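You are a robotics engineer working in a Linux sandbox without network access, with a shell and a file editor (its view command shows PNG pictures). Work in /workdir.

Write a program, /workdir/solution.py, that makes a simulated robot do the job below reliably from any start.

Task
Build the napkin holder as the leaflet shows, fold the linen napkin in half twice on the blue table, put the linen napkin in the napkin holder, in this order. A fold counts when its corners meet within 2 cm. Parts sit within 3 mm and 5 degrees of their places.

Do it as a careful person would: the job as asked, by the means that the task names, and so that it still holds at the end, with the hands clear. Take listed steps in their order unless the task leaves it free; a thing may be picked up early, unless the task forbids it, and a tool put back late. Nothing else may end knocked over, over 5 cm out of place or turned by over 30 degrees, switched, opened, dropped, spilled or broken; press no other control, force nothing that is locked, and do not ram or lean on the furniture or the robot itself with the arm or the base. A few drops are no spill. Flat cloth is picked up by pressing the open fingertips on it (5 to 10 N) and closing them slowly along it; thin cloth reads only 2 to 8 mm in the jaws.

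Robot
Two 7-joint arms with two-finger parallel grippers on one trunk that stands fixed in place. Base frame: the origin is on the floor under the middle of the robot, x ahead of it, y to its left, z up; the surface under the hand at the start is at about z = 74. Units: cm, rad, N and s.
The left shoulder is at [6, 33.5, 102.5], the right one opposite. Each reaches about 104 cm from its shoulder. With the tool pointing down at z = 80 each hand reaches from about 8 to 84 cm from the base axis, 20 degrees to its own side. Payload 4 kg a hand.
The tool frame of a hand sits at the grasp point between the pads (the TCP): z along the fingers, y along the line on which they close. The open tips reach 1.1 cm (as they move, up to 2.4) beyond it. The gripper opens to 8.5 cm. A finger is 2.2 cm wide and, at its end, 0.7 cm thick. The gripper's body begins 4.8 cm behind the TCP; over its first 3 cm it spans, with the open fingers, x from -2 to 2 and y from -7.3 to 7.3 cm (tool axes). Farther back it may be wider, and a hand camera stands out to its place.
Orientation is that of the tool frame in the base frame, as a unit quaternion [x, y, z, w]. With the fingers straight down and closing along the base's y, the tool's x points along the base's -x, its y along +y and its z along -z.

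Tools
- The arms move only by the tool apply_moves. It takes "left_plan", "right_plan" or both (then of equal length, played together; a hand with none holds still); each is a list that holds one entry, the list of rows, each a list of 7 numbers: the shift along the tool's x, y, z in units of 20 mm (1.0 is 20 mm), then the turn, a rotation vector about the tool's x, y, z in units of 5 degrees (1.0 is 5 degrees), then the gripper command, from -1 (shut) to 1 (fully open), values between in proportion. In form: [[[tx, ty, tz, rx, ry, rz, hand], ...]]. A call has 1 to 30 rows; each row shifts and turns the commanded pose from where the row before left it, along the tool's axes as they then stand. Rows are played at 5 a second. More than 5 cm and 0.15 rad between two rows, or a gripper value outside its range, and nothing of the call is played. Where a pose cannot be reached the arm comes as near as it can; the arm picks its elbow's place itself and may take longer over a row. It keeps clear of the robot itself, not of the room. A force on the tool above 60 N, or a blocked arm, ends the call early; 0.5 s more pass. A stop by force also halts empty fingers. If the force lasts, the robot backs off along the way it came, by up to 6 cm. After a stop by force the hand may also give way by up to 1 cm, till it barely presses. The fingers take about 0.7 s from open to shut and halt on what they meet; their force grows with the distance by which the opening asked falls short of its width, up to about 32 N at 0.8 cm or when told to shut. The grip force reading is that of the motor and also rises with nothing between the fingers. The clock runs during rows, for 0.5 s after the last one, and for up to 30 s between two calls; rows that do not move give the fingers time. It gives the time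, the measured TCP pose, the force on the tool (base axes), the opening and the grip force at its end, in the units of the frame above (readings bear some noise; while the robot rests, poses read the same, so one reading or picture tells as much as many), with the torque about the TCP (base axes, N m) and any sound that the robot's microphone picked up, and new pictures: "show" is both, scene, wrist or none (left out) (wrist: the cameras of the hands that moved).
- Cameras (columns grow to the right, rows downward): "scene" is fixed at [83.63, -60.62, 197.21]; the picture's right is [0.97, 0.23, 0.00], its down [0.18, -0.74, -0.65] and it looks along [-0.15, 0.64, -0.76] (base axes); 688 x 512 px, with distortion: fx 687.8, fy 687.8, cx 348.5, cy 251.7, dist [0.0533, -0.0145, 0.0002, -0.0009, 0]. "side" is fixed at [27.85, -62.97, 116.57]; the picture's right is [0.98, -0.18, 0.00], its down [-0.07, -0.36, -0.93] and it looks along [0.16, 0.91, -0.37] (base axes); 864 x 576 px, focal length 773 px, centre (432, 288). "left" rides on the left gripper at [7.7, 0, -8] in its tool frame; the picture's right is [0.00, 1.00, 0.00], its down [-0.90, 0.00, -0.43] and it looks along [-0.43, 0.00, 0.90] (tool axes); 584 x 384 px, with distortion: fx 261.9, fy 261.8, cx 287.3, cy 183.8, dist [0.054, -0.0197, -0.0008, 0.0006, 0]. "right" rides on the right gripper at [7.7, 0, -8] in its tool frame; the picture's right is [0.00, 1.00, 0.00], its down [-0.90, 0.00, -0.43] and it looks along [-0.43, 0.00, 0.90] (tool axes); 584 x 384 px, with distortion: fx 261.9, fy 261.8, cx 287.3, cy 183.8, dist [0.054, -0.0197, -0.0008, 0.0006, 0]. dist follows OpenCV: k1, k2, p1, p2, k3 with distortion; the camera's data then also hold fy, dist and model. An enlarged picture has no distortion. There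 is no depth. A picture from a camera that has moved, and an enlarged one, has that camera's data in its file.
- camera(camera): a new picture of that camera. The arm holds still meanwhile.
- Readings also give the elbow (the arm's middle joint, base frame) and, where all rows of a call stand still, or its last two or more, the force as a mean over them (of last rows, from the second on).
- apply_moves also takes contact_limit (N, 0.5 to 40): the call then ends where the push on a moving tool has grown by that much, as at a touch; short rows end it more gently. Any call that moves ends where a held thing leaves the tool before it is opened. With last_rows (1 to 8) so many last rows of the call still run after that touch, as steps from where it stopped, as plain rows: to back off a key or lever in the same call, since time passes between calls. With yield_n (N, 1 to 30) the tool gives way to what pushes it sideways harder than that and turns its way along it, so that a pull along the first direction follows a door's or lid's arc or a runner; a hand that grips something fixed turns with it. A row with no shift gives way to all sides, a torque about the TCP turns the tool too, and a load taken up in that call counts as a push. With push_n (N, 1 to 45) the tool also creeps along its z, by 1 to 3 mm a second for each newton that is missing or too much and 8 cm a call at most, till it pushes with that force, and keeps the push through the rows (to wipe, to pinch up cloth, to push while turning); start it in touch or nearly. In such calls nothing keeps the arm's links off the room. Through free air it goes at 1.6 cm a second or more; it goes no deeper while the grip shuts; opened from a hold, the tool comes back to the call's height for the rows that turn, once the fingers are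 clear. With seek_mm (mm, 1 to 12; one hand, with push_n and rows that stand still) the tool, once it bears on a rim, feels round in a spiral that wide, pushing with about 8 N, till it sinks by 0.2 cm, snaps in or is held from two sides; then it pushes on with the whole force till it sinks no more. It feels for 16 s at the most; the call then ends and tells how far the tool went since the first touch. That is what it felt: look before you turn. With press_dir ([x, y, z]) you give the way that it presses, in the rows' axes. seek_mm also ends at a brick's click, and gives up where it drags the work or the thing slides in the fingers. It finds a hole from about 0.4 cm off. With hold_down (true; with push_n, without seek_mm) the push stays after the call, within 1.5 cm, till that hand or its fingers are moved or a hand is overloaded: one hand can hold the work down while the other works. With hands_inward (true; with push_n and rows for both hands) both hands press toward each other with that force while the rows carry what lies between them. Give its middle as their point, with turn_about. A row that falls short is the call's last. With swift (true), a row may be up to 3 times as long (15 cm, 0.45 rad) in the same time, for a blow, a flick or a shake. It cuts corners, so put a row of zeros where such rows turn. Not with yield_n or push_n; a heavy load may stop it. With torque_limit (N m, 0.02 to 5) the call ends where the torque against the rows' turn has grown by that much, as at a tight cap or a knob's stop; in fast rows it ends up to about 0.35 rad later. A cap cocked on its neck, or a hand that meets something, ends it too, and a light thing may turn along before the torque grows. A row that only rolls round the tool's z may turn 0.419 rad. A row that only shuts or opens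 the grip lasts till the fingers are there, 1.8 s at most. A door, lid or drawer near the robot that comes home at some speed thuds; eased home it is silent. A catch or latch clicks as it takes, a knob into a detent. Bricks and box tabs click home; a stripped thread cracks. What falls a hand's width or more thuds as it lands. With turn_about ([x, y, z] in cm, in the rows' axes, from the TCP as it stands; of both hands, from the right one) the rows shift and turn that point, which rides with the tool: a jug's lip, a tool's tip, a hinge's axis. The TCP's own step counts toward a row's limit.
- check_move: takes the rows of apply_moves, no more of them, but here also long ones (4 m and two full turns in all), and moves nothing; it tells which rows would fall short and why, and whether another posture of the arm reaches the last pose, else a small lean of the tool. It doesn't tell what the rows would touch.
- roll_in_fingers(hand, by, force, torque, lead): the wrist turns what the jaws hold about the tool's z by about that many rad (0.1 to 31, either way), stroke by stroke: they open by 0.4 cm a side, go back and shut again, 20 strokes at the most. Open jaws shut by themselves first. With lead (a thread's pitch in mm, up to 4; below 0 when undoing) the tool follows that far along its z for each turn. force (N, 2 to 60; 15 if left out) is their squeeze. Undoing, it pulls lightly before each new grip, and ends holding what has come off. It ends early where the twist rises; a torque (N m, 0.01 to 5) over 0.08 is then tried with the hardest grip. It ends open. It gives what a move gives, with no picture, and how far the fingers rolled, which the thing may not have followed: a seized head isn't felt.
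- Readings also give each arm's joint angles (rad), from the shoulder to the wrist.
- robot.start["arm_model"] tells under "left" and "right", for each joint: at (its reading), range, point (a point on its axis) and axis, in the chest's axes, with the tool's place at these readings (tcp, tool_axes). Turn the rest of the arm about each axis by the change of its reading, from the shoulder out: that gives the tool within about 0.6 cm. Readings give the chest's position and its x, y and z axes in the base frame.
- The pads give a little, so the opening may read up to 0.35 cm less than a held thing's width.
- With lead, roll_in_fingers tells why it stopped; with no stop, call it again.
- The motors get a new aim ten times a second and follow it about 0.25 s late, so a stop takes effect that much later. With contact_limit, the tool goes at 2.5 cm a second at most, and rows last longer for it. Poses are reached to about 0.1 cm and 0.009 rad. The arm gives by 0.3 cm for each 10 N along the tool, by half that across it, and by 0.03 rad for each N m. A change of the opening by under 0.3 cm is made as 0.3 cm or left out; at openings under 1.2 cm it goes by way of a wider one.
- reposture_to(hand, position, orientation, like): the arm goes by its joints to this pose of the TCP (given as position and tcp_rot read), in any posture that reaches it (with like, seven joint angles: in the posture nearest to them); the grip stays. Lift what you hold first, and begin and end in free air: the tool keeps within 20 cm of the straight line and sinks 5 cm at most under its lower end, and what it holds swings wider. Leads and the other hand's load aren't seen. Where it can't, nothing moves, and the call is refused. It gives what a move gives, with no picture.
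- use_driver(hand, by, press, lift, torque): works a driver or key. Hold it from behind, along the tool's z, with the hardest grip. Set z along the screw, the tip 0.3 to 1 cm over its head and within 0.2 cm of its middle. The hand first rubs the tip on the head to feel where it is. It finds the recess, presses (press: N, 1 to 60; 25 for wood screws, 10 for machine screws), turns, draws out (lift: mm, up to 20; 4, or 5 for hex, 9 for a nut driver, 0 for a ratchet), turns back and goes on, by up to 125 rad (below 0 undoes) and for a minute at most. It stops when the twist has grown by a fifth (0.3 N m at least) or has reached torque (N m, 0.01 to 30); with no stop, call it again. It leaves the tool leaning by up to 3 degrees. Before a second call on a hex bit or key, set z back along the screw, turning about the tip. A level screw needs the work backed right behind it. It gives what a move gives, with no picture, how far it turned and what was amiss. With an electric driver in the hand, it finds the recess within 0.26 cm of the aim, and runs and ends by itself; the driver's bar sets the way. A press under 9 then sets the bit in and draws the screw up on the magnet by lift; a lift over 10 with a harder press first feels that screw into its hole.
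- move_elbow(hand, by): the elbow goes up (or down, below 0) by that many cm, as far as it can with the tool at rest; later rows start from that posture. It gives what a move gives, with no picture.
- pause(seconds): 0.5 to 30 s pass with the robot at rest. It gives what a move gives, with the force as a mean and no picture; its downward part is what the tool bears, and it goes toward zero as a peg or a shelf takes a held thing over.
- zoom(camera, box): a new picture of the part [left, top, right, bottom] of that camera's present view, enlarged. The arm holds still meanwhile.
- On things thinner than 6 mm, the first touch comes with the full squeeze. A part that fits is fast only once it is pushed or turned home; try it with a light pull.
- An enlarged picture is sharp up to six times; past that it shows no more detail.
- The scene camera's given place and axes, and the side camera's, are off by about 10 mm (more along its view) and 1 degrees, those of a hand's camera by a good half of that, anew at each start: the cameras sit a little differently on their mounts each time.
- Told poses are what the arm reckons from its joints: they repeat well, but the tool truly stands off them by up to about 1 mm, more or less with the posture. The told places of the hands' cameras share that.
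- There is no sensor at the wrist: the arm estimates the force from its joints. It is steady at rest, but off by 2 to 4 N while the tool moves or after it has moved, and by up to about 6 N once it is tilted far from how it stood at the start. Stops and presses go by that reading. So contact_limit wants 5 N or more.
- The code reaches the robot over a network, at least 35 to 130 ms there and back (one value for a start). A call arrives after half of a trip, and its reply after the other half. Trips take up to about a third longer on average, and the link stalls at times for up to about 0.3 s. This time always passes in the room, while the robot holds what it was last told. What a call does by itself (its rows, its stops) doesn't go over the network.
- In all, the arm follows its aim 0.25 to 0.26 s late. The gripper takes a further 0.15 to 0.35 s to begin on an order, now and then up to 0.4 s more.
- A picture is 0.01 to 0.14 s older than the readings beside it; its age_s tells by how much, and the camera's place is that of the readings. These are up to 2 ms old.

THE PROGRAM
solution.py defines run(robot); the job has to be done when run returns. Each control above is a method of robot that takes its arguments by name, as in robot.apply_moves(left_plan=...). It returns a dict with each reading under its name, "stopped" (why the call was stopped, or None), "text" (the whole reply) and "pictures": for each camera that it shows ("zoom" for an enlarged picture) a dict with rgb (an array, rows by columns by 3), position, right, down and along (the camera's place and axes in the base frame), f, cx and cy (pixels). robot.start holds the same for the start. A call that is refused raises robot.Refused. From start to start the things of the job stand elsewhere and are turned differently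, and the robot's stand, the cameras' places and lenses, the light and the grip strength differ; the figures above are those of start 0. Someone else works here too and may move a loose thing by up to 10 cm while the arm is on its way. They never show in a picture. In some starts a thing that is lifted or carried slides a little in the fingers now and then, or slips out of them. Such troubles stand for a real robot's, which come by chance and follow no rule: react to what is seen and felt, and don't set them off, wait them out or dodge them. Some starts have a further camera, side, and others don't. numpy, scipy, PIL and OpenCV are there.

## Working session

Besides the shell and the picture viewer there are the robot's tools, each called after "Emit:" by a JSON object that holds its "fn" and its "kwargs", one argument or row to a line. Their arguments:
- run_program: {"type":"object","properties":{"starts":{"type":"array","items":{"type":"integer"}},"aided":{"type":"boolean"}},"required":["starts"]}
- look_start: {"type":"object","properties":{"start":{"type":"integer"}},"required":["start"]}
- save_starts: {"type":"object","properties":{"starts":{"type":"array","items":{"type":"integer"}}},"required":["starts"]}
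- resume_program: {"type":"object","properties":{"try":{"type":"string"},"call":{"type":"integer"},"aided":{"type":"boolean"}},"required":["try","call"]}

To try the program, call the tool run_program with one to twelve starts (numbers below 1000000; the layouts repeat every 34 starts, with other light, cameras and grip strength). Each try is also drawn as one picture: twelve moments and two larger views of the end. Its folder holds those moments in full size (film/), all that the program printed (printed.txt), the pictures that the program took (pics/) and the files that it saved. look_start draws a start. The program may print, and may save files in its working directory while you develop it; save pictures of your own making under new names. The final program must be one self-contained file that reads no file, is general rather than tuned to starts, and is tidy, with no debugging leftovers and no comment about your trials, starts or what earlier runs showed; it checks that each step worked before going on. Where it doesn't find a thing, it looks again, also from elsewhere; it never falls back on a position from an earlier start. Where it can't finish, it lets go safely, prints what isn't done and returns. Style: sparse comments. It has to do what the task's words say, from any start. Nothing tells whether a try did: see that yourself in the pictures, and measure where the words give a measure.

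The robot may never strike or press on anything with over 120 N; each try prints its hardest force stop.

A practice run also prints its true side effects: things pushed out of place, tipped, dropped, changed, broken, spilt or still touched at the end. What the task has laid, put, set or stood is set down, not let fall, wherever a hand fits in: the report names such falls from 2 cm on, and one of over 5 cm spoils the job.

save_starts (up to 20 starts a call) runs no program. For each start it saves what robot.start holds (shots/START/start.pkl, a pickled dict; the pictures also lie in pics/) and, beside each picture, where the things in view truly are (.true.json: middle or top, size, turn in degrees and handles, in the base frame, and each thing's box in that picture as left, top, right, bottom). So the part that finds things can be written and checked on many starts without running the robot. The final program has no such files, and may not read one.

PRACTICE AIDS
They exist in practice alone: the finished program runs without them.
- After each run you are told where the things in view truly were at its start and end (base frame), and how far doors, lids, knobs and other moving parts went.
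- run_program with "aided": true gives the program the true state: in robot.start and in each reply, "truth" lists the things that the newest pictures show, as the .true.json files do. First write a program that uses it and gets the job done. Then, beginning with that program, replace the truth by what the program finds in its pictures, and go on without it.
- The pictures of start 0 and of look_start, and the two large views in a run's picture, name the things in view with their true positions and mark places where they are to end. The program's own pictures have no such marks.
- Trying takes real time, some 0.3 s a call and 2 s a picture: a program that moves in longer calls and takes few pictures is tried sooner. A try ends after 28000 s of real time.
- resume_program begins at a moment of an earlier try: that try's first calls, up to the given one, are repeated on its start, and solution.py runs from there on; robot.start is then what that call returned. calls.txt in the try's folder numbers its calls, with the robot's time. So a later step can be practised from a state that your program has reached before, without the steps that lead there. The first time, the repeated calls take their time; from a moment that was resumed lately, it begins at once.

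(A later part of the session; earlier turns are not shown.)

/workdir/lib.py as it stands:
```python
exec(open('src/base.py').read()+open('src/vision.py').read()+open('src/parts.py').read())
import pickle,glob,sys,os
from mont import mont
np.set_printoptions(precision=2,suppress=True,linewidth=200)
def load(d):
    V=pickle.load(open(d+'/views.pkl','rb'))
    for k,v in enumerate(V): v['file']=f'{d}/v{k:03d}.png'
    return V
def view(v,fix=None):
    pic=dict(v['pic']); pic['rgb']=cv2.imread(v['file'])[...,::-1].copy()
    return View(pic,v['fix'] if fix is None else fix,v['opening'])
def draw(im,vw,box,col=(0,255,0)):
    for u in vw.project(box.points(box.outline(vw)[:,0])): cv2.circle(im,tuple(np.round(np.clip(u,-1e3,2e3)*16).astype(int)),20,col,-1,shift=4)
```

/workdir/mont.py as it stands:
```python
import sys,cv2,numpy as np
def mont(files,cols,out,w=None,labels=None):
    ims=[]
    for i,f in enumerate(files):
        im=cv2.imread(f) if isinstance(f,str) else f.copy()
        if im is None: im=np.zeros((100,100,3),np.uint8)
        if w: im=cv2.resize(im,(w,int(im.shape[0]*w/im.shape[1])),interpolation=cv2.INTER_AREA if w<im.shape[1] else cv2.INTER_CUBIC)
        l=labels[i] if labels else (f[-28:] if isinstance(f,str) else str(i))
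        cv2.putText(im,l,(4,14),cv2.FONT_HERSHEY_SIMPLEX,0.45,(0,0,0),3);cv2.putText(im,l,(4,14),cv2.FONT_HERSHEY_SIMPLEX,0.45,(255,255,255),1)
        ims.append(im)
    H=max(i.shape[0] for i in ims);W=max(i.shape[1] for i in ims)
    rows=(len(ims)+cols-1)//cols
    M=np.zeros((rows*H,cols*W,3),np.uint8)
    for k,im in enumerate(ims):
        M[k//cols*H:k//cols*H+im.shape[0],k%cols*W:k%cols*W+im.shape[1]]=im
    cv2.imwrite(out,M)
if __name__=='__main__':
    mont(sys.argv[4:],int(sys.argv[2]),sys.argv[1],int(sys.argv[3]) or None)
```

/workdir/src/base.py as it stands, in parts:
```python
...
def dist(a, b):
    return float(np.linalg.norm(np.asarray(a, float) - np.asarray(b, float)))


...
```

```bash
cd /workdir; for r in 020 021 023 027 028; do echo "=== $r"; cat runs/${r}_start0/solution.py | sed -n '/^def run/,$p'; cut -c1-330 runs/${r}_start0/log.txt; done
```

```text
=== 020
def run(robot):
    rig = Rig(robot); L = rig.left; Rt = rig.right
    near=34.5; y0=26
    snap(rig,'start','LR')
    L.width=Rt.width=0
    release(rig,[L]); snap(rig,'rel')
    K=corners(rig); C,D=K[1,:2],K[0,:2]; u=unit(D-C); n=-perp(u)
    dD=unit(n-u)
    yl=nice(L,D,[angle_of(dD)+k*math.pi/2 for k in (1,-1)])
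    pinch(L,D+dD*1.7,yl,3.6); yr=split(Rt.R)[0]
    snap(rig,'pinched','LR'); log(relc(rig,L,0),relc(rig,Rt,1),yl,yr)
    Ln=dist(tip_of(L),tip_of(Rt))+0.3; log('len',Ln)
    def both(c,a,z,yl,yr,least=0.3): return tip_pose(L,at(np.array(c)+heading(a)*Ln,z),yl), tip_pose(Rt,at(c,z),yr,least)
    def run_(ws,step):
        rig.move({L:[w[0] for w in ws],Rt:[w[1] for w in ws]},step=step)
    c=tip_of(Rt)[:2]; a=angle_of(u)
    yl1=nice(L,(40,60),[math.pi/2,-math.pi/2]); log(yl1)
    yl1=-math.pi/2 if math.sin(yl)<0 else math.pi/2
    run_([both(c,a,86,yl,yr),both((near+16,y0+3),(a+math.pi/2)/2,104,yl1,-math.pi/2-0.3),both((near+8,y0+3),math.pi/2,116,yl1,-math.pi/2-0.2,0.5)],3); snap(rig,'stretched','LR');  log(relc(rig,L,0),relc(rig,Rt,1)); L.look(); Rt.look()
    run_([both((near-4,y0+3),math.pi/2,116,yl1,-math.pi/2-0.2),both((near-4,y0+3),math.pi/2,92,yl1,-math.pi/2-0.2)],3); snap(rig,'low','LR')
    run_([both((near+6,y0+2),math.pi/2,82,yl1,-math.pi/2-0.3),both((near+26,y0+1.5),math.pi/2,77,yl1+0.6,-2.2),both((near+33,y0+1.5),math.pi/2,74.8,yl1+0.6,-2.3)],2); snap(rig,'laid','LR'); log(relc(rig,L,0),relc(rig,Rt,1))
    rig.play({a:[(a.p,a.R,w) for w in (1,2,3,3,3,3)] for a in (L,Rt)}); snap(rig,'opened'); L.look(); Rt.look()
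    rig.move({a:[(a.p+at(d,0)*5,None)] for a,d in ((L,unit([1,1])),(Rt,unit([1,-0.5])))},step=0.7); snap(rig,'stroked'); L.look(); Rt.look()
    rig.move({a:[(a.p+UP*3,None),(a.p+UP*14-a.R[:,2]*4-[5,0,0],None)] for a in (L,Rt)},step=2.5)
    Rt.go((36,0,105),down(-2.2))
    views_of(L,np.array([near+18,45.]),46,2); snap(rig,'end','')
[303s c1 v-1] start L p=[73.85 67.05 77.39] F=[ 1.4 -1.7  2.9] w=0.21 gf=8.9 R p=[60.76 28.29 76.99] F=[-1.1  1.8  0. ] w=0.13 gf=31.7 nap=[[44.8, 54.9, 74.1], [59.8, 26.5, 78.1], [50.5, 55.0, 74.1], [70.1, 70.0, 74.3]] open=0.49 top=80.0
[308s c4 v-1] rel nap=[[44.8, 54.9, 74.1], [59.8, 26.5, 78.1], [50.5, 55.0, 74.1], [73.5, 71.8, 76.1]] open=0.5 top=80.0
[325s c7 v-1] pinch [46.42 54.4 ] lean 0.00 L p=[46.51 54.4  76.55] F=[4.2 1.3 7. ] w=0.21 gf=3.4 nap=[[46.5, 54.6, 74.0], [59.8, 26.5, 78.1], [50.4, 55.0, 74.1], [73.7, 71.6, 76.1]] open=0.51 top=80.0
[325s c8 v-1] pinched L p=[46.51 54.4  76.55] F=[4.2 1.3 7. ] w=0.21 gf=3.4 R p=[60.75 28.29 76.98] F=[-1.6  1.5 -1.6] w=0.13 gf=32.2 nap=[[46.5, 54.6, 74.0], [59.8, 26.5, 78.1], [50.4, 55.0, 74.1], [73.7, 71.6, 76.1]] open=0.51 top=80.0
[ 0.19 -0.09  0.1 ] [-1.38 -0.11 -4.31] -1.8702664461624918 -1.8677157602858254
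len 29.678541194329245
-1.5707963267948966
[329s c10 v-1] stretched L p=[ 42.7   58.54 118.15] F=[ 1.5 -1.5  1.6] w=0.21 gf=2.1 R p=[ 41.95  28.   118.03] F=[-0.5  1.8 -2.1] w=0.13 gf=31.9 nap=[[42.7, 58.8, 115.7], [41.2, 26.0, 119.0], [35.2, 29.0, 91.1], [43.6, 56.8, 84.4]] open=0.09 top=121.1
[ 0.26  0.02 -0.  ] [-1.37 -0.07 -4.35]
[332s c14 v1] low L p=[30.56 58.73 94.4 ] F=[ 2.9 -0.1  0.1] w=0.21 gf=3.7 R p=[30.28 28.39 94.41] F=[-1.1 -0.5 -2.5] w=0.13 gf=31.9 nap=[[30.5, 58.9, 91.9], [29.8, 26.5, 95.7], [23.1, 27.5, 66.9], [32.2, 56.0, 59.5]] open=0.12 top=97.3
[338s c16 v1] laid L p=[67.59 57.2  77.52] F=[0.1 0.9 0.9] w=0.21 gf=3.0 R p=[66.45 26.69 76.86] F=[-1.2  0.7 -1.2] w=0.13 gf=31.6 nap=[[67.4, 57.3, 75.0], [65.0, 25.1, 77.7], [43.4, 20.7, 77.3], [34.6, 53.0, 74.1]] open=0.83 top=79.8
[ 0.19 -0.11  0.07] [-1.41  0.01 -4.28]
[341s c18 v1] opened nap=[[66.3, 56.6, 75.2], [66.8, 26.2, 77.9], [43.4, 20.6, 77.3], [34.6, 53.0, 74.1]] open=0.84 top=78.4
[344s c22 v3] stroked nap=[[64.2, 58.2, 74.2], [71.9, 25.4, 76.7], [43.5, 20.6, 77.3], [34.6, 53.0, 74.1]] open=0.87 top=77.3
[356s c31 v7] end nap=[[64.1, 58.2, 74.2], [72.2, 24.8, 75.2], [43.5, 20.6, 77.3], [34.6, 53.0, 74.1]] open=0.88 top=77.3
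=== 021
def run(robot):
    rig = Rig(robot); L = rig.left; Rt = rig.right
    near=34.5; y0=31; H=math.pi/2
    L.width=Rt.width=0
    release(rig,[L]); snap(rig,'rel')
    K=corners(rig); C,D=K[1,:2],K[0,:2]; u=unit(D-C); n=-perp(u)
    dD=unit(n-u)
    yl=nice(L,D,[angle_of(dD)+k*H for k in (1,-1)])
    pinch(L,D+dD*1.7,yl,3.6); yr=split(Rt.R)[0]
    Ln=dist(tip_of(L),tip_of(Rt))+0.3
    def both(c,a,z,yl,yr,least=0.3): return tip_pose(L,at(np.array(c)+heading(a)*Ln,z),yl), tip_pose(Rt,at(c,z),yr,least)
    def run_(ws,step):
        rig.move({L:[w[0] for w in ws],Rt:[w[1] for w in ws]},step=step)
    c=tip_of(Rt)[:2]; a=angle_of(u)
    run_([both(c,a,86,yl,yr),both((near+16,y0),(a+H)/2,104,-H,-H-0.3),both((near+4,y0),H,114,-H,-H-0.2,0.5),both((near-4,y0),H,110,-H,-H-0.2),both((near-4,y0),H,92,-H,-H-0.2)],3); snap(rig,'low')
    run_([both((near+6,y0),H,82,-H,-H-0.3),both((near+28,y0),H,77,-H,-2.0),both((near+36,y0),H,75.5,-H,-2.0)],2); snap(rig,'laid')
    rig.play({a:[(a.p,a.R,w) for w in (2,4,5,5)] for a in (L,Rt)})
    rig.move({a:[(a.p-a.R[:,2]*6,None),(a.p-a.R[:,2]*8+[-10,0,14],None)] for a in (L,Rt)},step=2.5); snap(rig,'flat'); L.look(); Rt.look()
    K=corners(rig); A,B=K[2,:2],K[3,:2]; u=unit(B-A); n=-perp(u)
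    dA,dB=unit(n+u),unit(n-u)
    yr=angle_of(dA)-H-math.pi; yl=angle_of(dB)-H
    yr=nice(Rt,A,[angle_of(dA)+k*H for k in (1,-1)]); yl=nice(L,B,[angle_of(dB)+k*H for k in (1,-1)]); log(yl,yr)
    pinch(Rt,A+dA*1.7,yr,3.6); pinch(L,B+dB*1.7,yl,3.6); snap(rig,'pinched'); log(relc(rig,L,3),relc(rig,Rt,2),rig.calls)
[308s c3 v-1] rel nap=[[44.8, 54.9, 74.1], [59.8, 26.5, 78.1], [50.5, 55.0, 74.1], [73.6, 71.7, 76.0]] open=0.5 top=80.0
[320s c6 v-1] pinch [46.42 54.4 ] lean 0.00 L p=[46.51 54.34 76.55] F=[2.2 1.5 5.9] w=0.17 gf=31.9 nap=[[46.5, 54.6, 74.1], [59.8, 26.5, 78.1], [50.4, 55.0, 74.1], [73.8, 71.5, 76.1]] open=0.5 top=80.0
[326s c8 v-1] low nap=[[30.3, 61.0, 91.7], [29.8, 28.5, 95.7], [24.6, 27.3, 66.7], [31.5, 59.3, 60.5]] open=0.11 top=97.3
[332s c10 v-1] laid nap=[[70.4, 61.0, 75.5], [68.1, 28.0, 77.9], [46.3, 23.4, 74.2], [38.8, 58.1, 74.1]] open=0.81 top=80.3
[338s c13 v-1] flat nap=[[68.9, 62.5, 75.7], [71.4, 29.1, 75.7], [46.4, 23.4, 74.2], [38.8, 58.2, 74.1]] open=0.88 top=76.3
-2.1411796084448382 2.5712093719398514
[347s c18 v1] pinch [47.32 24.83] lean 0.06 R p=[47.24 24.73 76.51] F=[-1.8  1.3 -0.7] w=0.0 gf=22.8 nap=[[68.9, 62.5, 75.7], [71.4, 29.1, 75.6], [46.4, 23.4, 74.0], [38.8, 58.2, 74.1]] open=0.88 top=76.3
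[358s c21 v1] pinch [40.23 57.28] lean 0.00 L p=[40.28 57.26 76.54] F=[ 2.3 -1.5  8.3] w=0.21 gf=31.8 nap=[[67.5, 63.6, 75.6], [71.3, 29.9, 75.5], [46.4, 23.7, 74.0], [40.2, 57.2, 74.0]] open=0.87 top=76.2
[358s c22 v1] pinched nap=[[67.5, 63.6, 75.6], [71.3, 29.9, 75.5], [46.4, 23.7, 74.0], [40.2, 57.2, 74.0]] open=0.87 top=76.2
[-0.09 -0.03  0.09] [-0.17  1.46 -0.02] 22
=== 023
def run(robot):
    rig = Rig(robot); L = rig.left; Rt = rig.right
    near=34.5; H=math.pi/2; y0=27
    def K(tag=None):
        rig.call('camera',camera='scene')
        if tag: st(rig,tag,'')
        return corners(rig)
    for arm,i,j in ((Rt,2,3),(L,3,2)):
        k=K(); A,B=k[i,:2],k[j,:2]; u=unit(B-A); n=perp(u)*np.sign(perp(u)[0])
        pinch(arm,A+u*0.8+n*1.8,angle_of(n)-H,3.8,8,high=84)
    k=K('pinched'); log(relc(rig,L,3),relc(rig,Rt,2))
    Ln=dist(tip_of(L),tip_of(Rt))+0.2; log(Ln)
    def both(x,z,a=H,y=y0,least=0.15): return tip_pose(L,at(np.array([x,y])+heading(a)*Ln,z),a-2*H), tip_pose(Rt,[x,y,z],a-2*H,least)
    def run_(ws,step): rig.move({L:[w[0] for w in ws],Rt:[w[1] for w in ws]},step=step)
    c=tip_of(Rt); a=angle_of(tip_of(L)-c)
    run_([both(c[0],84,a,c[1]),both(near+10,104,least=0.3),both(near+4,113,least=0.5),both(near-4,112,least=0.4)],3); K('hang'); L.look(); Rt.look()
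    run_([both(near-4,94,least=0.3),both(near+6,86),both(near+22,86),both(near+30,86)],2); K('drawn'); log('calls',rig.calls)
    run_([both(near+22,90),both(near+12,88)],1.5); k=K('back'); L.look(); Rt.look()
    A,B=sorted([k[0],k[1]],key=lambda q:q[1]); u=unit(B-A)[:2]; n=-perp(u)
    def put(dn,z): return tip_pose(L,at(B[:2]-u*0.9+n*dn,z),angle_of(n)-H), tip_pose(Rt,at(A[:2]+u*0.9+n*dn,z),angle_of(n)-H)
    run_([put(5,82),put(2.4,77),put(2.0,75.2)],1); K('put'); L.look(); Rt.look(); log(tip_of(L),tip_of(Rt),'calls',rig.calls)
    rig.play({a:[(a.p,a.R,w) for w in (1,2,3,4,5,5)] for a in (L,Rt)}); K('opened'); L.look(); Rt.look()
    rig.move({a:[(a.p+UP*4,None),(a.p+UP*14,None)] for a in (L,Rt)},step=2.5); K('up'); L.look(); Rt.look()
    Rt.go((36,0,105),down(-2.2))
    L.go(*aim((near+12,45),-H,0.0,42),width=8.5); L.look(); log('calls',rig.calls)
  pinch right [47.99 24.57] lean 0.06 F -1.7 -1.0 7.0 6.9 z -0.05 -0.08 0.07 w=0.17 gf=31.9 t=348.7
  pinch left [40.65 57.72] lean 0.00 F 2.5 2.7 8.8 10.4 z 0.12 0.07 0.24 w=0.4 gf=5.1 t=363.6
[364s c13 v-1] pinched nap=[[67.6, 63.0, 75.6], [71.7, 29.3, 75.5], [48.2, 24.4, 75.0], [40.6, 58.1, 74.1]] open=0.85 top=76.2
[ 0.27 -0.16 -0.03] [-0.36 -0.01 -0.92]
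34.08219755930098
[368s c15 v-1] hang nap=[[27.8, 61.2, 79.4], [29.0, 27.1, 78.7], [30.3, 26.3, 112.7], [30.5, 61.4, 111.7]] open=0.14 top=113.0
[375s c19 v1] drawn nap=[[38.4, 61.5, 74.1], [38.1, 26.6, 74.1], [64.2, 26.3, 86.6], [64.4, 61.3, 86.0]] open=0.77 top=87.3
calls 19
[378s c21 v1] back nap=[[38.4, 61.5, 74.1], [38.1, 26.6, 74.1], [46.4, 26.5, 88.9], [46.4, 61.4, 88.0]] open=0.48 top=89.3
[382s c25 v3] put nap=[[38.5, 61.6, 74.1], [38.1, 26.6, 74.1], [40.1, 27.1, 76.2], [40.3, 60.7, 75.2]] open=0.48 top=76.7
[40.34 60.48 75.12] [40.16 27.52 75.31] calls 27
[386s c29 v5] opened nap=[[38.5, 61.5, 74.1], [38.1, 26.6, 74.1], [42.5, 27.5, 77.3], [38.7, 57.3, 74.2]] open=0.48 top=77.3
[389s c33 v7] up nap=[[38.4, 61.5, 74.1], [38.1, 26.6, 74.1], [43.9, 27.0, 74.5], [38.7, 57.3, 74.2]] open=0.48 top=75.9
calls 38
=== 027
def run(robot):
    rig = Rig(robot); L = rig.left; Rt = rig.right
    near=34.5; y0=27; L.width=Rt.width=0
    K=lambda t=None: KK(rig,t)
    def run_(ws,step): rig.move({L:[w[0] for w in ws],Rt:[w[1] for w in ws]},step=step)
    Ln=dist(tip_of(L),tip_of(Rt))
    def both(x,z,a=H,y=y0,least=0.15): return tip_pose(L,at(np.array([x,y])+heading(a)*Ln,z),a-2*H), tip_pose(Rt,[x,y,z],a-2*H,least)
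    run_([both(near+34,80),both(near+36,75.5)],2)
    rig.play({a:[(a.p,a.R,w) for w in (2,4,4,4)] for a in (L,Rt)})
    rig.move({a:[(a.p-a.R[:,2]*6,None),(a.p-a.R[:,2]*8+[-14,0,10],None)] for a in (L,Rt)},step=2.5); k=K('flat'); L.look(); Rt.look(); log('calls',rig.calls)
    A,B=k[1,:2],k[0,:2]; u=unit(B-A); n=-perp(u)
    pinch(Rt,A+n*17.7+u*0.7,angle_of(n)-H,3.8,8,high=84,tilt=side_lean(Rt,A+n*17.7,u))
    k=K(); B=k[0,:2]
    pinch(L,B+n*17.7-u*0.7,angle_of(n)-H,3.8,8,high=84)
    K('pinched'); L.look(); Rt.look(); log('calls',rig.calls)
    Ln=dist(tip_of(L),tip_of(Rt))+0.2; log(Ln); r=tip_of(Rt)[:2]; a0=angle_of(u)
    def hold(c,a,h,back,sr=0.3,sl=0.0):
        u=heading(a); d=-perp(u)
        return lpose(L,at(np.array(c)+u*Ln,74+h),a-2*H,-d*back-u*sl), lpose(Rt,at(c,74+h),a-2*H,-d*back+u*sr)
    run_([hold(r,a0,8,0),hold(r,a0,23,0)],2); K('lifted'); L.look(); Rt.look()
    x0=near+2.5; y1=25
    run_([hold((near+8,y1+14),0.8,24,0.1),hold((x0,y1+30),0,22,0.4,sl=-0.2)],3); K('turned'); L.look(); Rt.look()
    run_([hold((x0,y1+27),0,18,0.5,sl=-0.2),hold((x0,y1+18),0,14,0.5,sl=-0.2),hold((x0,y1+8),0,6,0.6,sl=-0.2),hold((x0,y1),0,1.6,0.6,sl=-0.2)],2); K('laid'); L.look(); Rt.look(); log('calls',rig.calls)
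    d=np.array([0,-1.0,0])
    rig.play({a:[(a.p+d*s,a.R,w) for s,w in ((0,0.5),(0,1.0),(0.2,1.4),(0.5,1.8),(0.8,2),(1.0,2))] for a in (L,Rt)})
    rig.move({a:[(a.p+d*2+UP*1.5,None),(a.p+d*3+UP*12,None)] for a in (L,Rt)},step=1.5); K('up'); L.look(); Rt.look(); log('calls',rig.calls)
    Rt.go((36,0,105),down(-2.2))
    L.go(*aim((near+20,y1+9),-H,0.0,38),width=8.5); L.look(); log('calls',rig.calls)
[384s c4 v-1] flat nap=[[38.7, 61.6, 74.1], [38.4, 26.4, 74.1], [73.5, 26.5, 74.7], [72.7, 61.4, 75.9]] open=0.98 top=75.9
calls 6
  pinch right [56.11 26.95] lean 0.34 F -2.1 -0.8 6.4 5.6 z -0.01 -0.02 0.08 w=0.0 gf=25.9 t=393.7
  pinch left [56.39 60.75] lean 0.00 F -0.2 1.9 7.2 8.3 z 0.13 0.11 0.26 w=0.21 gf=31.9 t=402.8
[403s c18 v1] pinched nap=[[40.7, 62.5, 74.1], [38.5, 27.2, 74.1], [73.9, 27.2, 74.9], [71.1, 62.4, 75.9]] open=0.95 top=75.9
calls 20
33.824170708651764
[406s c22 v3] lifted nap=[[58.8, 63.6, 81.3], [40.8, 45.3, 74.1], [71.5, 46.1, 74.7], [56.8, 62.3, 80.9]] open=0.41 top=98.1
[413s c26 v5] turned nap=[[77.1, 56.0, 81.5], [46.7, 55.9, 74.1], [71.6, 45.7, 74.7], [73.0, 54.4, 80.4]] open=0.31 top=97.5
[418s c30 v7] laid nap=[[77.2, 38.6, 77.8], [52.7, 54.1, 74.1], [71.4, 38.6, 74.5], [72.5, 36.0, 74.0]] open=0.33 top=79.6
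calls 32
[425s c35 v9] up nap=[[77.2, 38.6, 77.8], [52.7, 54.1, 74.1], [71.4, 38.5, 74.5], [72.5, 36.0, 74.0]] open=0.34 top=79.1
calls 37
calls 40
=== 028
def run(robot):
    rig = Rig(robot); L = rig.left; Rt = rig.right
    near=34.5; y0=27; L.width=Rt.width=4
    K=lambda t=None: KK(rig,t)
    def run_(ws,step): rig.move({L:[w[0] for w in ws],Rt:[w[1] for w in ws]},step=step)
    k=K()
    A,B=k[1,:2],k[0,:2]; u=unit(B-A); n=-perp(u)
    pinch(Rt,A+n*17.7+u*0.6,angle_of(n)-H,3.8,8,high=84,tilt=side_lean(Rt,A+n*17.7,u))
    k=K(); B=k[0,:2]
    pinch(L,B+n*17.7-u*0.7,angle_of(n)-H,3.8,8,high=84)
    K('pinched'); log('calls',rig.calls)
    if min(L.opening,Rt.opening)<0.05: return
    Ln=dist(tip_of(L),tip_of(Rt))+0.2; log(Ln); r=tip_of(Rt)[:2]; a0=angle_of(u)
    def hold(c,a,h,back,sr=0.3,sl=0.0):
        u=heading(a); d=-perp(u)
        return lpose(L,at(np.array(c)+u*Ln,74+h),a-2*H,-d*back-u*sl), lpose(Rt,at(c,74+h),a-2*H,-d*back+u*sr)
    run_([hold(r,a0,8,0),hold(r,a0,23,0)],2); K('lifted'); L.look(); Rt.look(); log('calls',rig.calls)
    x0=near+2.5; y1=27
    run_([hold((near+8,y1+14),0.8,24,0.1),hold((x0,y1+30),0,22,0.3,sl=-0.2)],3); K('turned'); L.look(); Rt.look()
    run_([hold((x0,y1+27),0,18,0.3,sl=-0.2),hold((x0,y1+18),0,14,0.3,sl=-0.2),hold((x0,y1+8),0,6,0.3,sl=-0.2),hold((x0,y1),0,1.6,0.3,sl=-0.2)],2); K('laid'); L.look(); Rt.look(); log('calls',rig.calls)
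    d=np.array([0,-1.0,0])
    rig.play({a:[(a.p+d*s,a.R,w) for s,w in ((0,0.5),(0,1.0),(0.2,1.4),(0.5,1.8),(0.8,2),(1.0,2))] for a in (L,Rt)})
    rig.move({a:[(a.p+d*2+UP*1.5,None),(a.p+d*3+UP*12,None)] for a in (L,Rt)},step=1.5); K('up'); L.look(); Rt.look(); log('calls',rig.calls)
    Rt.go((36,0,105),down(-2.2))
    L.go(*aim((near+20,y1+9),-H,0.0,38),width=8.5); L.look(); log('calls',rig.calls)
  pinch right [56.1  26.85] lean 0.34 F 0.1 0.4 7.0 8.3 z -0.02 -0.03 0.12 w=0.44 gf=4.1 t=397.7
  pinch left [56.39 60.45] lean 0.00 F 1.1 3.3 8.8 8.7 z 0.13 0.11 0.25 w=0.23 gf=3.9 t=411.2
[411s c13 v-1] pinched nap=[[40.6, 62.0, 74.1], [40.0, 26.5, 74.1], [72.1, 26.3, 74.8], [71.3, 61.7, 75.8]] open=0.91 top=75.9
calls 13
32.59782502822482
[415s c15 v-1] lifted nap=[[57.1, 61.9, 80.9], [55.7, 26.9, 80.6], [58.0, 26.8, 80.8], [58.5, 61.7, 81.3]] open=0.1 top=98.3
calls 17
[422s c19 v1] turned nap=[[70.5, 55.9, 80.4], [35.6, 57.9, 80.7], [35.5, 55.7, 79.9], [70.4, 54.8, 80.4]] open=0.1 top=97.3
[427s c23 v3] laid nap=[[71.0, 42.4, 74.1], [35.7, 43.1, 74.5], [35.0, 42.1, 74.3], [70.8, 42.5, 74.1]] open=0.49 top=76.7
calls 25
[434s c28 v5] up nap=[[71.0, 42.4, 74.1], [35.7, 43.1, 74.5], [35.1, 42.1, 74.4], [70.8, 42.5, 74.1]] open=0.51 top=75.4
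calls 30
calls 33
```

```bash
cd /workdir; ls runs/028_start0 runs/015_start9 | head -80 | tr '\n' ' '; python3 - <<'E'
from lib import *
ims=[];lab=[]
for d in sorted(glob.glob('runs/01[45]_start*')):
    V=load(d)
    best=None
    for k,v in enumerate(V[:20]):
        if v['arm']=='left' and dist(v['p'],(48,72,102))<1: best=k
    if best is None: continue
    ims.append(V[best]['file']); lab.append(d[5:])
mont(ims[:16],4,'v/a.jpg',440,lab)
E
```

```text
runs/015_start9: calls.txt film film.png log.txt pics printed.txt solution.py v000.png v001.png v002.png v003.png v004.png v005.png v006.png v007.png v008.png v009.png v010.png v011.png v012.png v013.png v014.png v015.png v016.png v017.png v018.png v019.png v020.png v021.png v022.png v023.png v024.png v025.png v026.png v027.png v028.png views.pkl  runs/028_start0: calls.txt film film.png log.txt pics printed.txt solution.py v000.png v001.png v002.png v003.png v004.png v005.png v006.png v007.png v008.png views.pkl 
```

View /workdir/v/a.jpg

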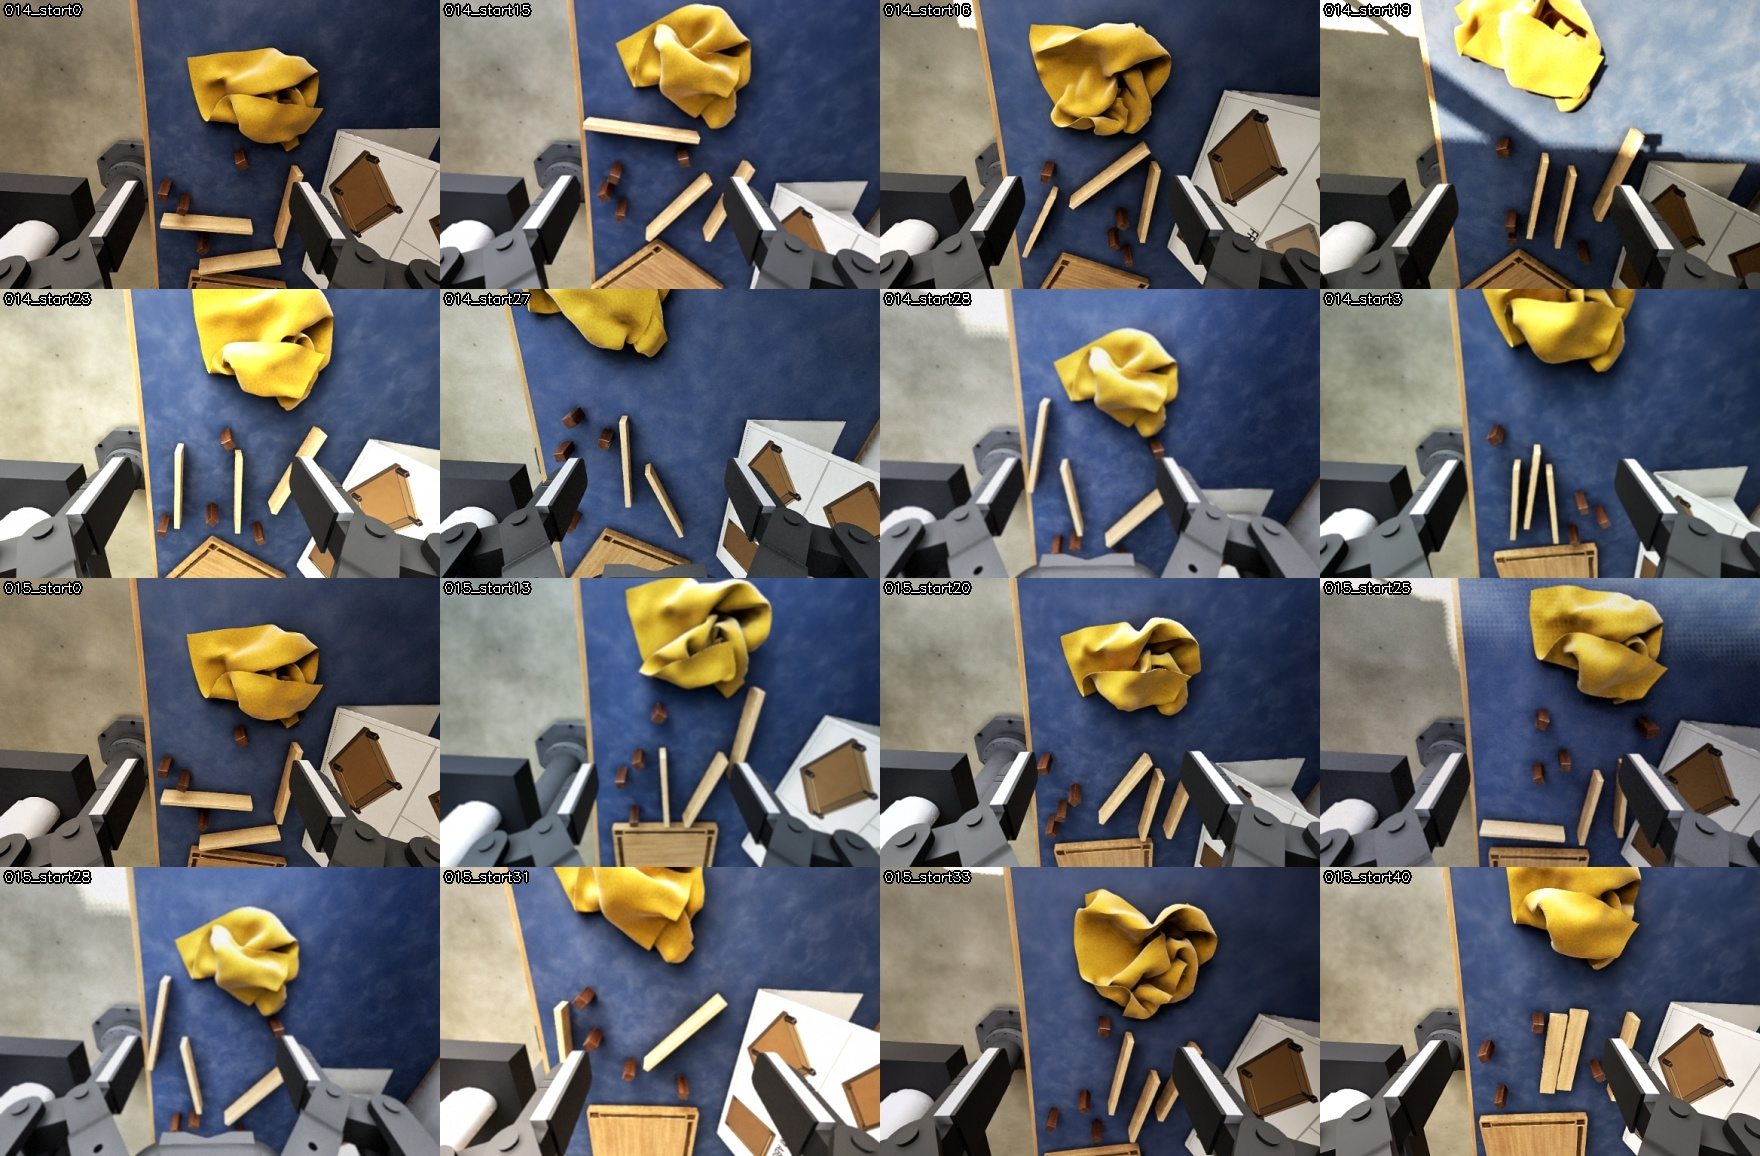

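```bash
cd /workdir; ls runs/016_start3; sed -n '/^def run/,$p' runs/016_start3/solution.py; python3 mont.py v/a.jpg 3 584 runs/028_start0/v00[0-8].png;  python3 mont.py v/b.jpg 3 584 runs/017_start0/v00[0-8].png
```

```text
calls.txt
film
film.png
log.txt
pics
printed.txt
solution.py
v000.png
v001.png
v002.png
v003.png
v004.png
views.pkl
def run(robot):
    rig = Rig(robot); L = rig.left; Rt = rig.right
    near=[t for t in rig.last['truth'] if t['name']=='blue table'][0]['top'][0]-34
    var=int(abs(L.p[0])*100)%2
    V=views_of(L,np.array([near+19,77.]),42); c=sheet(V,near); st(rig,f'var {var}','')
    A=corners(rig)[3][:2]; k=np.argmin(np.linalg.norm(c-A,axis=1)); c=np.roll(c,-k,0)
    best=None
    for sgn in (1,-1):
        pts=c[::sgn]
        n=16
        while n<75:
            q=pts[4:n]; u=unit(q[-1]-q[0])
            if np.abs((q-q[0])@perp(u)).max()>0.45: break
            n+=1
        if best is None or n>best[0]: best=(n,sgn,pts)
        log('hem',sgn,n*0.25)
    n,sgn,pts=best; j=n-10; u=unit(pts[j+5]-pts[j-5]); inward=perp(u)*sgn
    off=0 if var==0 else math.pi/2
    yaw=min([angle_of(inward)+off,angle_of(inward)+off+math.pi],key=lambda y:max(-L.wrist_room(pts[j],down(y)),-L.wrist_room(pts[j],down(y+math.pi-angle_of(inward))))+ (5 if abs(L.unwound(pts[j],down(y))-L.unwound(pts[j],down(y+math.pi-angle_of(inward))))>math.pi else 0))
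    pinch(L,pts[j]+inward*(1.2 if var==0 else 2.0),yaw,2.6)
    y2=yaw+math.pi-angle_of(inward)
    L.via([tipgoal(L,[near+12,72,122],yaw),tipgoal(L,[near+4,80,122],y2)],step=3); snap(rig,'hang')
    L.via([tipgoal(L,[near-5,82,122],y2),tipgoal(L,[near-5,82,106],y2)],step=2); snap(rig,'low')
    L.via([tipgoal(L,[near+12,82,90],y2),tipgoal(L,[near+30,82,80],y2),tipgoal(L,[near+47,82,75.5],y2)],step=2.5)
    L.grip(3); L.go(L.p+UP*8-L.R[:,2]*3)
    views_of(L,np.array([near+24,82.]),42,2); st(rig,'end','')
```

View /workdir/v/a.jpg

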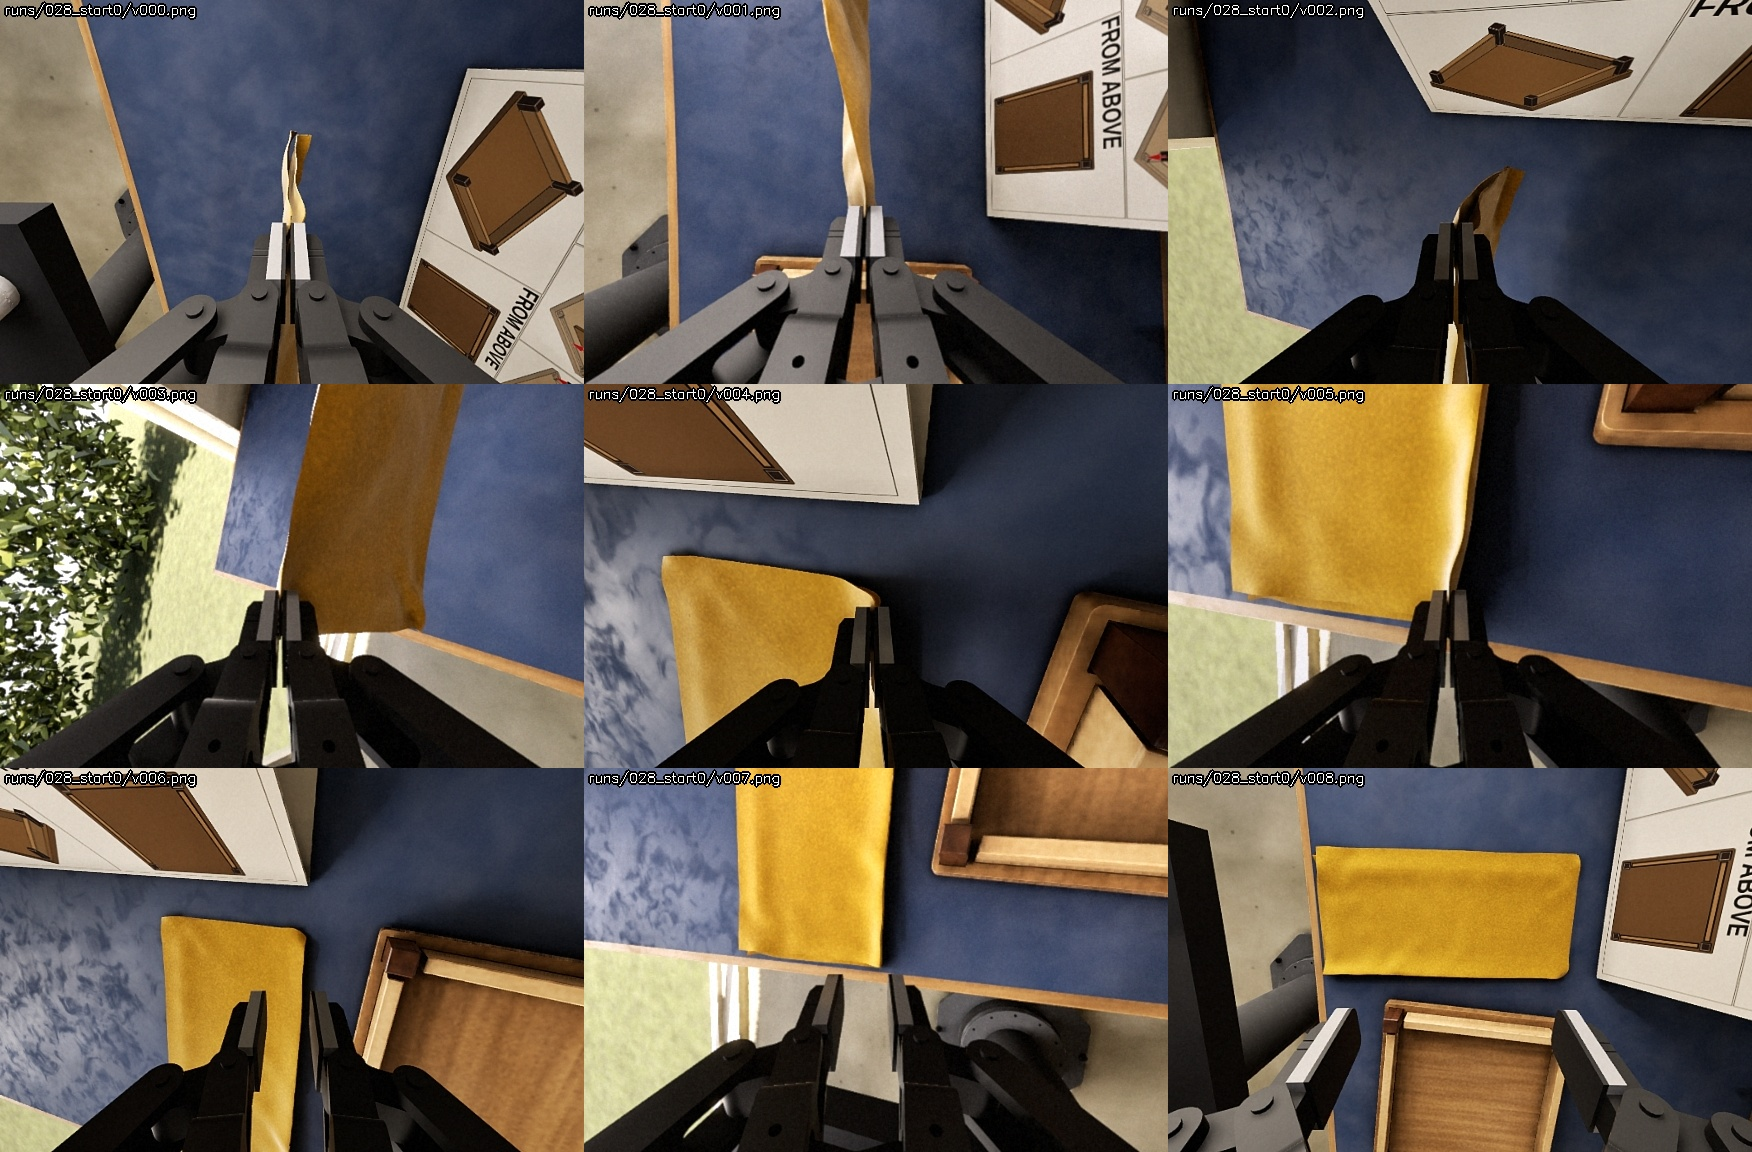

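View /workdir/v/b.jpg

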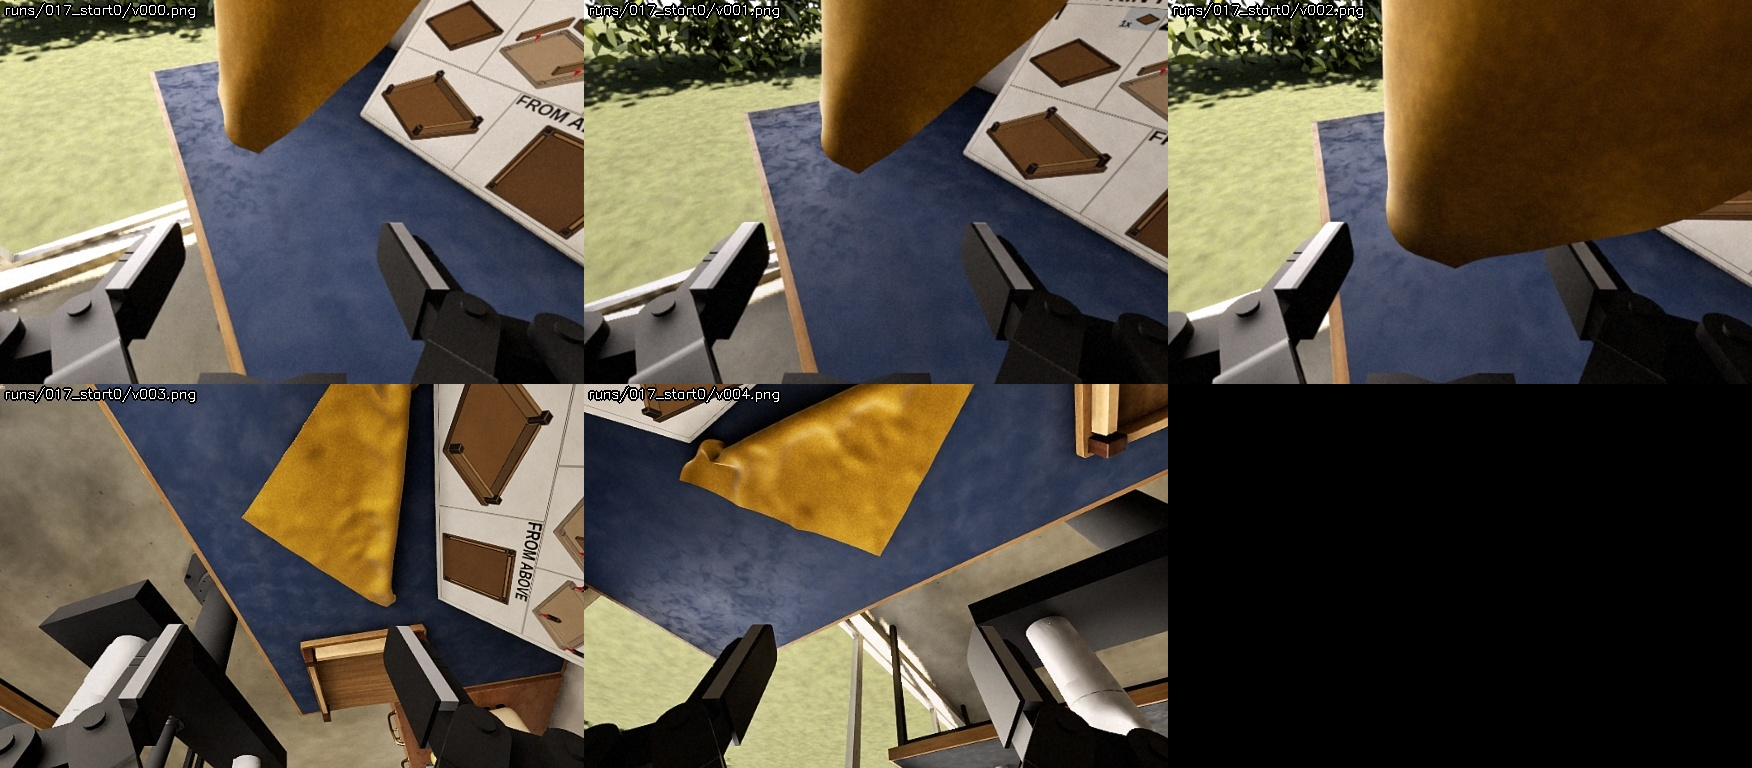

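```bash
cd /workdir; cat t5.py; python3 t5.py; python3 -c "import mujoco" 2>&1 | tail -1; cat shots/0/pics/000_scene.true.json | python3 -c "
import json,sys
for t in json.load(sys.stdin): 
    if isinstance(t,dict) and t['name'] in ('linen napkin','blue table'): print(t)
"
```

```text
import json,glob,numpy as np,math,pickle
for s in range(34):
    T={}
    for f in glob.glob(f'shots/{s}/pics/*.true.json'):
        for t in json.load(open(f))['things']:
            T.setdefault((t['name'],'centre' in t),t)
    tb=T['blue table',False]; h=T['napkin holder',True]; n=T['linen napkin',True]
    near=tb['top'][0]-34; a=math.radians(h['yaw']); c=np.array(h['centre'][:2])
    K=[c+13.9*(i*np.array([math.cos(a),math.sin(a)])+j*np.array([-math.sin(a),math.cos(a)])) for i in(1,-1) for j in (1,-1)]
    K=sorted(K,key=lambda k:-k[1])[:2]
    st=pickle.load(open(f'shots/{s}/start.pkl','rb'))
    print(s,near,'left',tb['top'][1]+59,'hold',h['centre'][:2],h['yaw'],np.round(K).astype(int).tolist(),'nap',n['centre'][:2],'cam',np.round(st['pictures']['scene']['position']).astype(int).tolist(), 'side' in st['pictures'])
0 34.5 left 108.0 hold [56.6, 6.3] -6.0 [[44, 22], [72, 19]] nap [57.0, 71.2] cam [84, -61, 197] True
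1 34.5 left 108.0 hold [52.7, 14.7] -83.0 [[65, 30], [37, 27]] nap [60.6, 77.9] cam [2, 3, 148] True
2 34.5 left 103.0 hold [53.8, 10.1] 178.0 [[40, 24], [68, 24]] nap [48.2, 72.2] cam [6, -31, 216] True
3 34.5 left 108.0 hold [55.9, 12.4] -78.0 [[67, 29], [39, 23]] nap [52.5, 81.9] cam [90, -49, 152] True
4 34.5 left 108.0 hold [55.4, 9.1] -14.0 [[45, 26], [72, 19]] nap [54.1, 79.6] cam [-9, 101, 171] True
5 34.5 left 108.0 hold [55.4, 14.0] -18.0 [[46, 32], [73, 23]] nap [57.4, 77.9] cam [0, -41, 203] True
6 34.5 left 108.0 hold [51.8, 17.3] -84.0 [[64, 33], [37, 30]] nap [55.5, 79.4] cam [75, -33, 176] True
7 34.5 left 113.0 hold [54.8, 13.5] 81.0 [[43, 29], [71, 25]] nap [54.7, 81.0] cam [8, 107, 185] True
8 29.5 left 108.0 hold [45.4, 16.2] -85.0 [[58, 31], [30, 29]] nap [46.9, 74.8] cam [49, -80, 175] True
9 34.5 left 113.0 hold [51.3, 14.3] -86.0 [[64, 29], [36, 27]] nap [53.6, 87.6] cam [89, -35, 214] True
10 29.5 left 108.0 hold [49.3, 13.2] 89.0 [[36, 27], [63, 27]] nap [46.4, 79.3] cam [1, 4, 148] True
11 34.5 left 108.0 hold [54.1, 8.8] -109.0 [[45, 26], [72, 17]] nap [54.7, 76.0] cam [27, -15, 186] True
12 29.5 left 113.0 hold [47.6, 14.2] 84.0 [[35, 29], [63, 27]] nap [53.0, 80.9] cam [59, -23, 183] True
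13 34.5 left 108.0 hold [53.9, 18.4] 4.0 [[67, 33], [39, 31]] nap [55.6, 78.3] cam [69, -43, 166] True
14 29.5 left 113.0 hold [50.4, 13.1] 101.0 [[61, 29], [34, 24]] nap [53.8, 77.5] cam [61, -21, 184] True
15 34.5 left 108.0 hold [53.1, 14.8] 139.0 [[52, 34], [73, 16]] nap [54.7, 76.0] cam [62, -31, 180] True
16 29.5 left 108.0 hold [49.5, 8.9] 158.0 [[42, 27], [68, 17]] nap [50.5, 72.8] cam [25, -41, 213] True
17 29.5 left 113.0 hold [50.9, 13.4] 78.0 [[40, 30], [67, 24]] nap [53.7, 85.9] cam [85, -39, 159] True
18 34.5 left 108.0 hold [53.0, 15.3] -92.0 [[40, 30], [67, 29]] nap [53.3, 77.5] cam [8, 107, 183] True
19 29.5 left 108.0 hold [48.1, 11.2] 50.0 [[46, 31], [68, 13]] nap [48.8, 78.3] cam [-3, -12, 176] True
20 34.5 left 103.0 hold [55.3, 9.0] -80.0 [[67, 25], [39, 20]] nap [55.9, 71.8] cam [88, -88, 166] True
21 34.5 left 103.0 hold [55.7, 10.7] 99.0 [[67, 27], [40, 22]] nap [56.5, 75.2] cam [77, -46, 168] True
22 34.5 left 108.0 hold [55.4, 14.1] -84.0 [[68, 29], [40, 26]] nap [50.9, 81.2] cam [-11, -22, 157] True
23 34.5 left 108.0 hold [53.8, 10.8] -34.0 [[50, 30], [73, 15]] nap [57.5, 76.1] cam [81, -52, 150] True
24 34.5 left 108.0 hold [57.5, 13.7] -97.0 [[45, 29], [73, 26]] nap [53.5, 73.3] cam [70, -32, 178] True
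25 34.5 left 108.0 hold [52.5, 7.8] 92.0 [[66, 22], [38, 21]] nap [59.2, 75.6] cam [74, -29, 181] True
26 34.5 left 103.0 hold [53.8, 7.7] -74.0 [[63, 25], [37, 17]] nap [55.8, 75.1] cam [79, -47, 166] True
27 24.5 left 113.0 hold [43.9, 13.1] -117.0 [[38, 32], [63, 19]] nap [40.6, 84.2] cam [81, -28, 172] True
28 34.5 left 103.0 hold [52.6, 3.4] 85.0 [[40, 18], [68, 16]] nap [54.7, 71.0] cam [87, -28, 183] True
29 29.5 left 108.0 hold [48.6, 16.3] -88.0 [[62, 31], [34, 30]] nap [45.6, 76.0] cam [78, -41, 166] True
30 34.5 left 108.0 hold [55.1, 15.8] -96.0 [[43, 31], [70, 28]] nap [57.6, 80.6] cam [1, 4, 148] True
31 24.5 left 113.0 hold [47.4, 19.9] -88.0 [[61, 34], [33, 33]] nap [44.7, 81.0] cam [74, -33, 169] True
32 34.5 left 108.0 hold [55.1, 9.1] 15.0 [[65, 26], [38, 19]] nap [56.4, 73.7] cam [10, -34, 212] True
33 34.5 left 103.0 hold [53.6, 3.5] 15.0 [[63, 21], [37, 13]] nap [57.6, 72.1] cam [65, -58, 153] True
```

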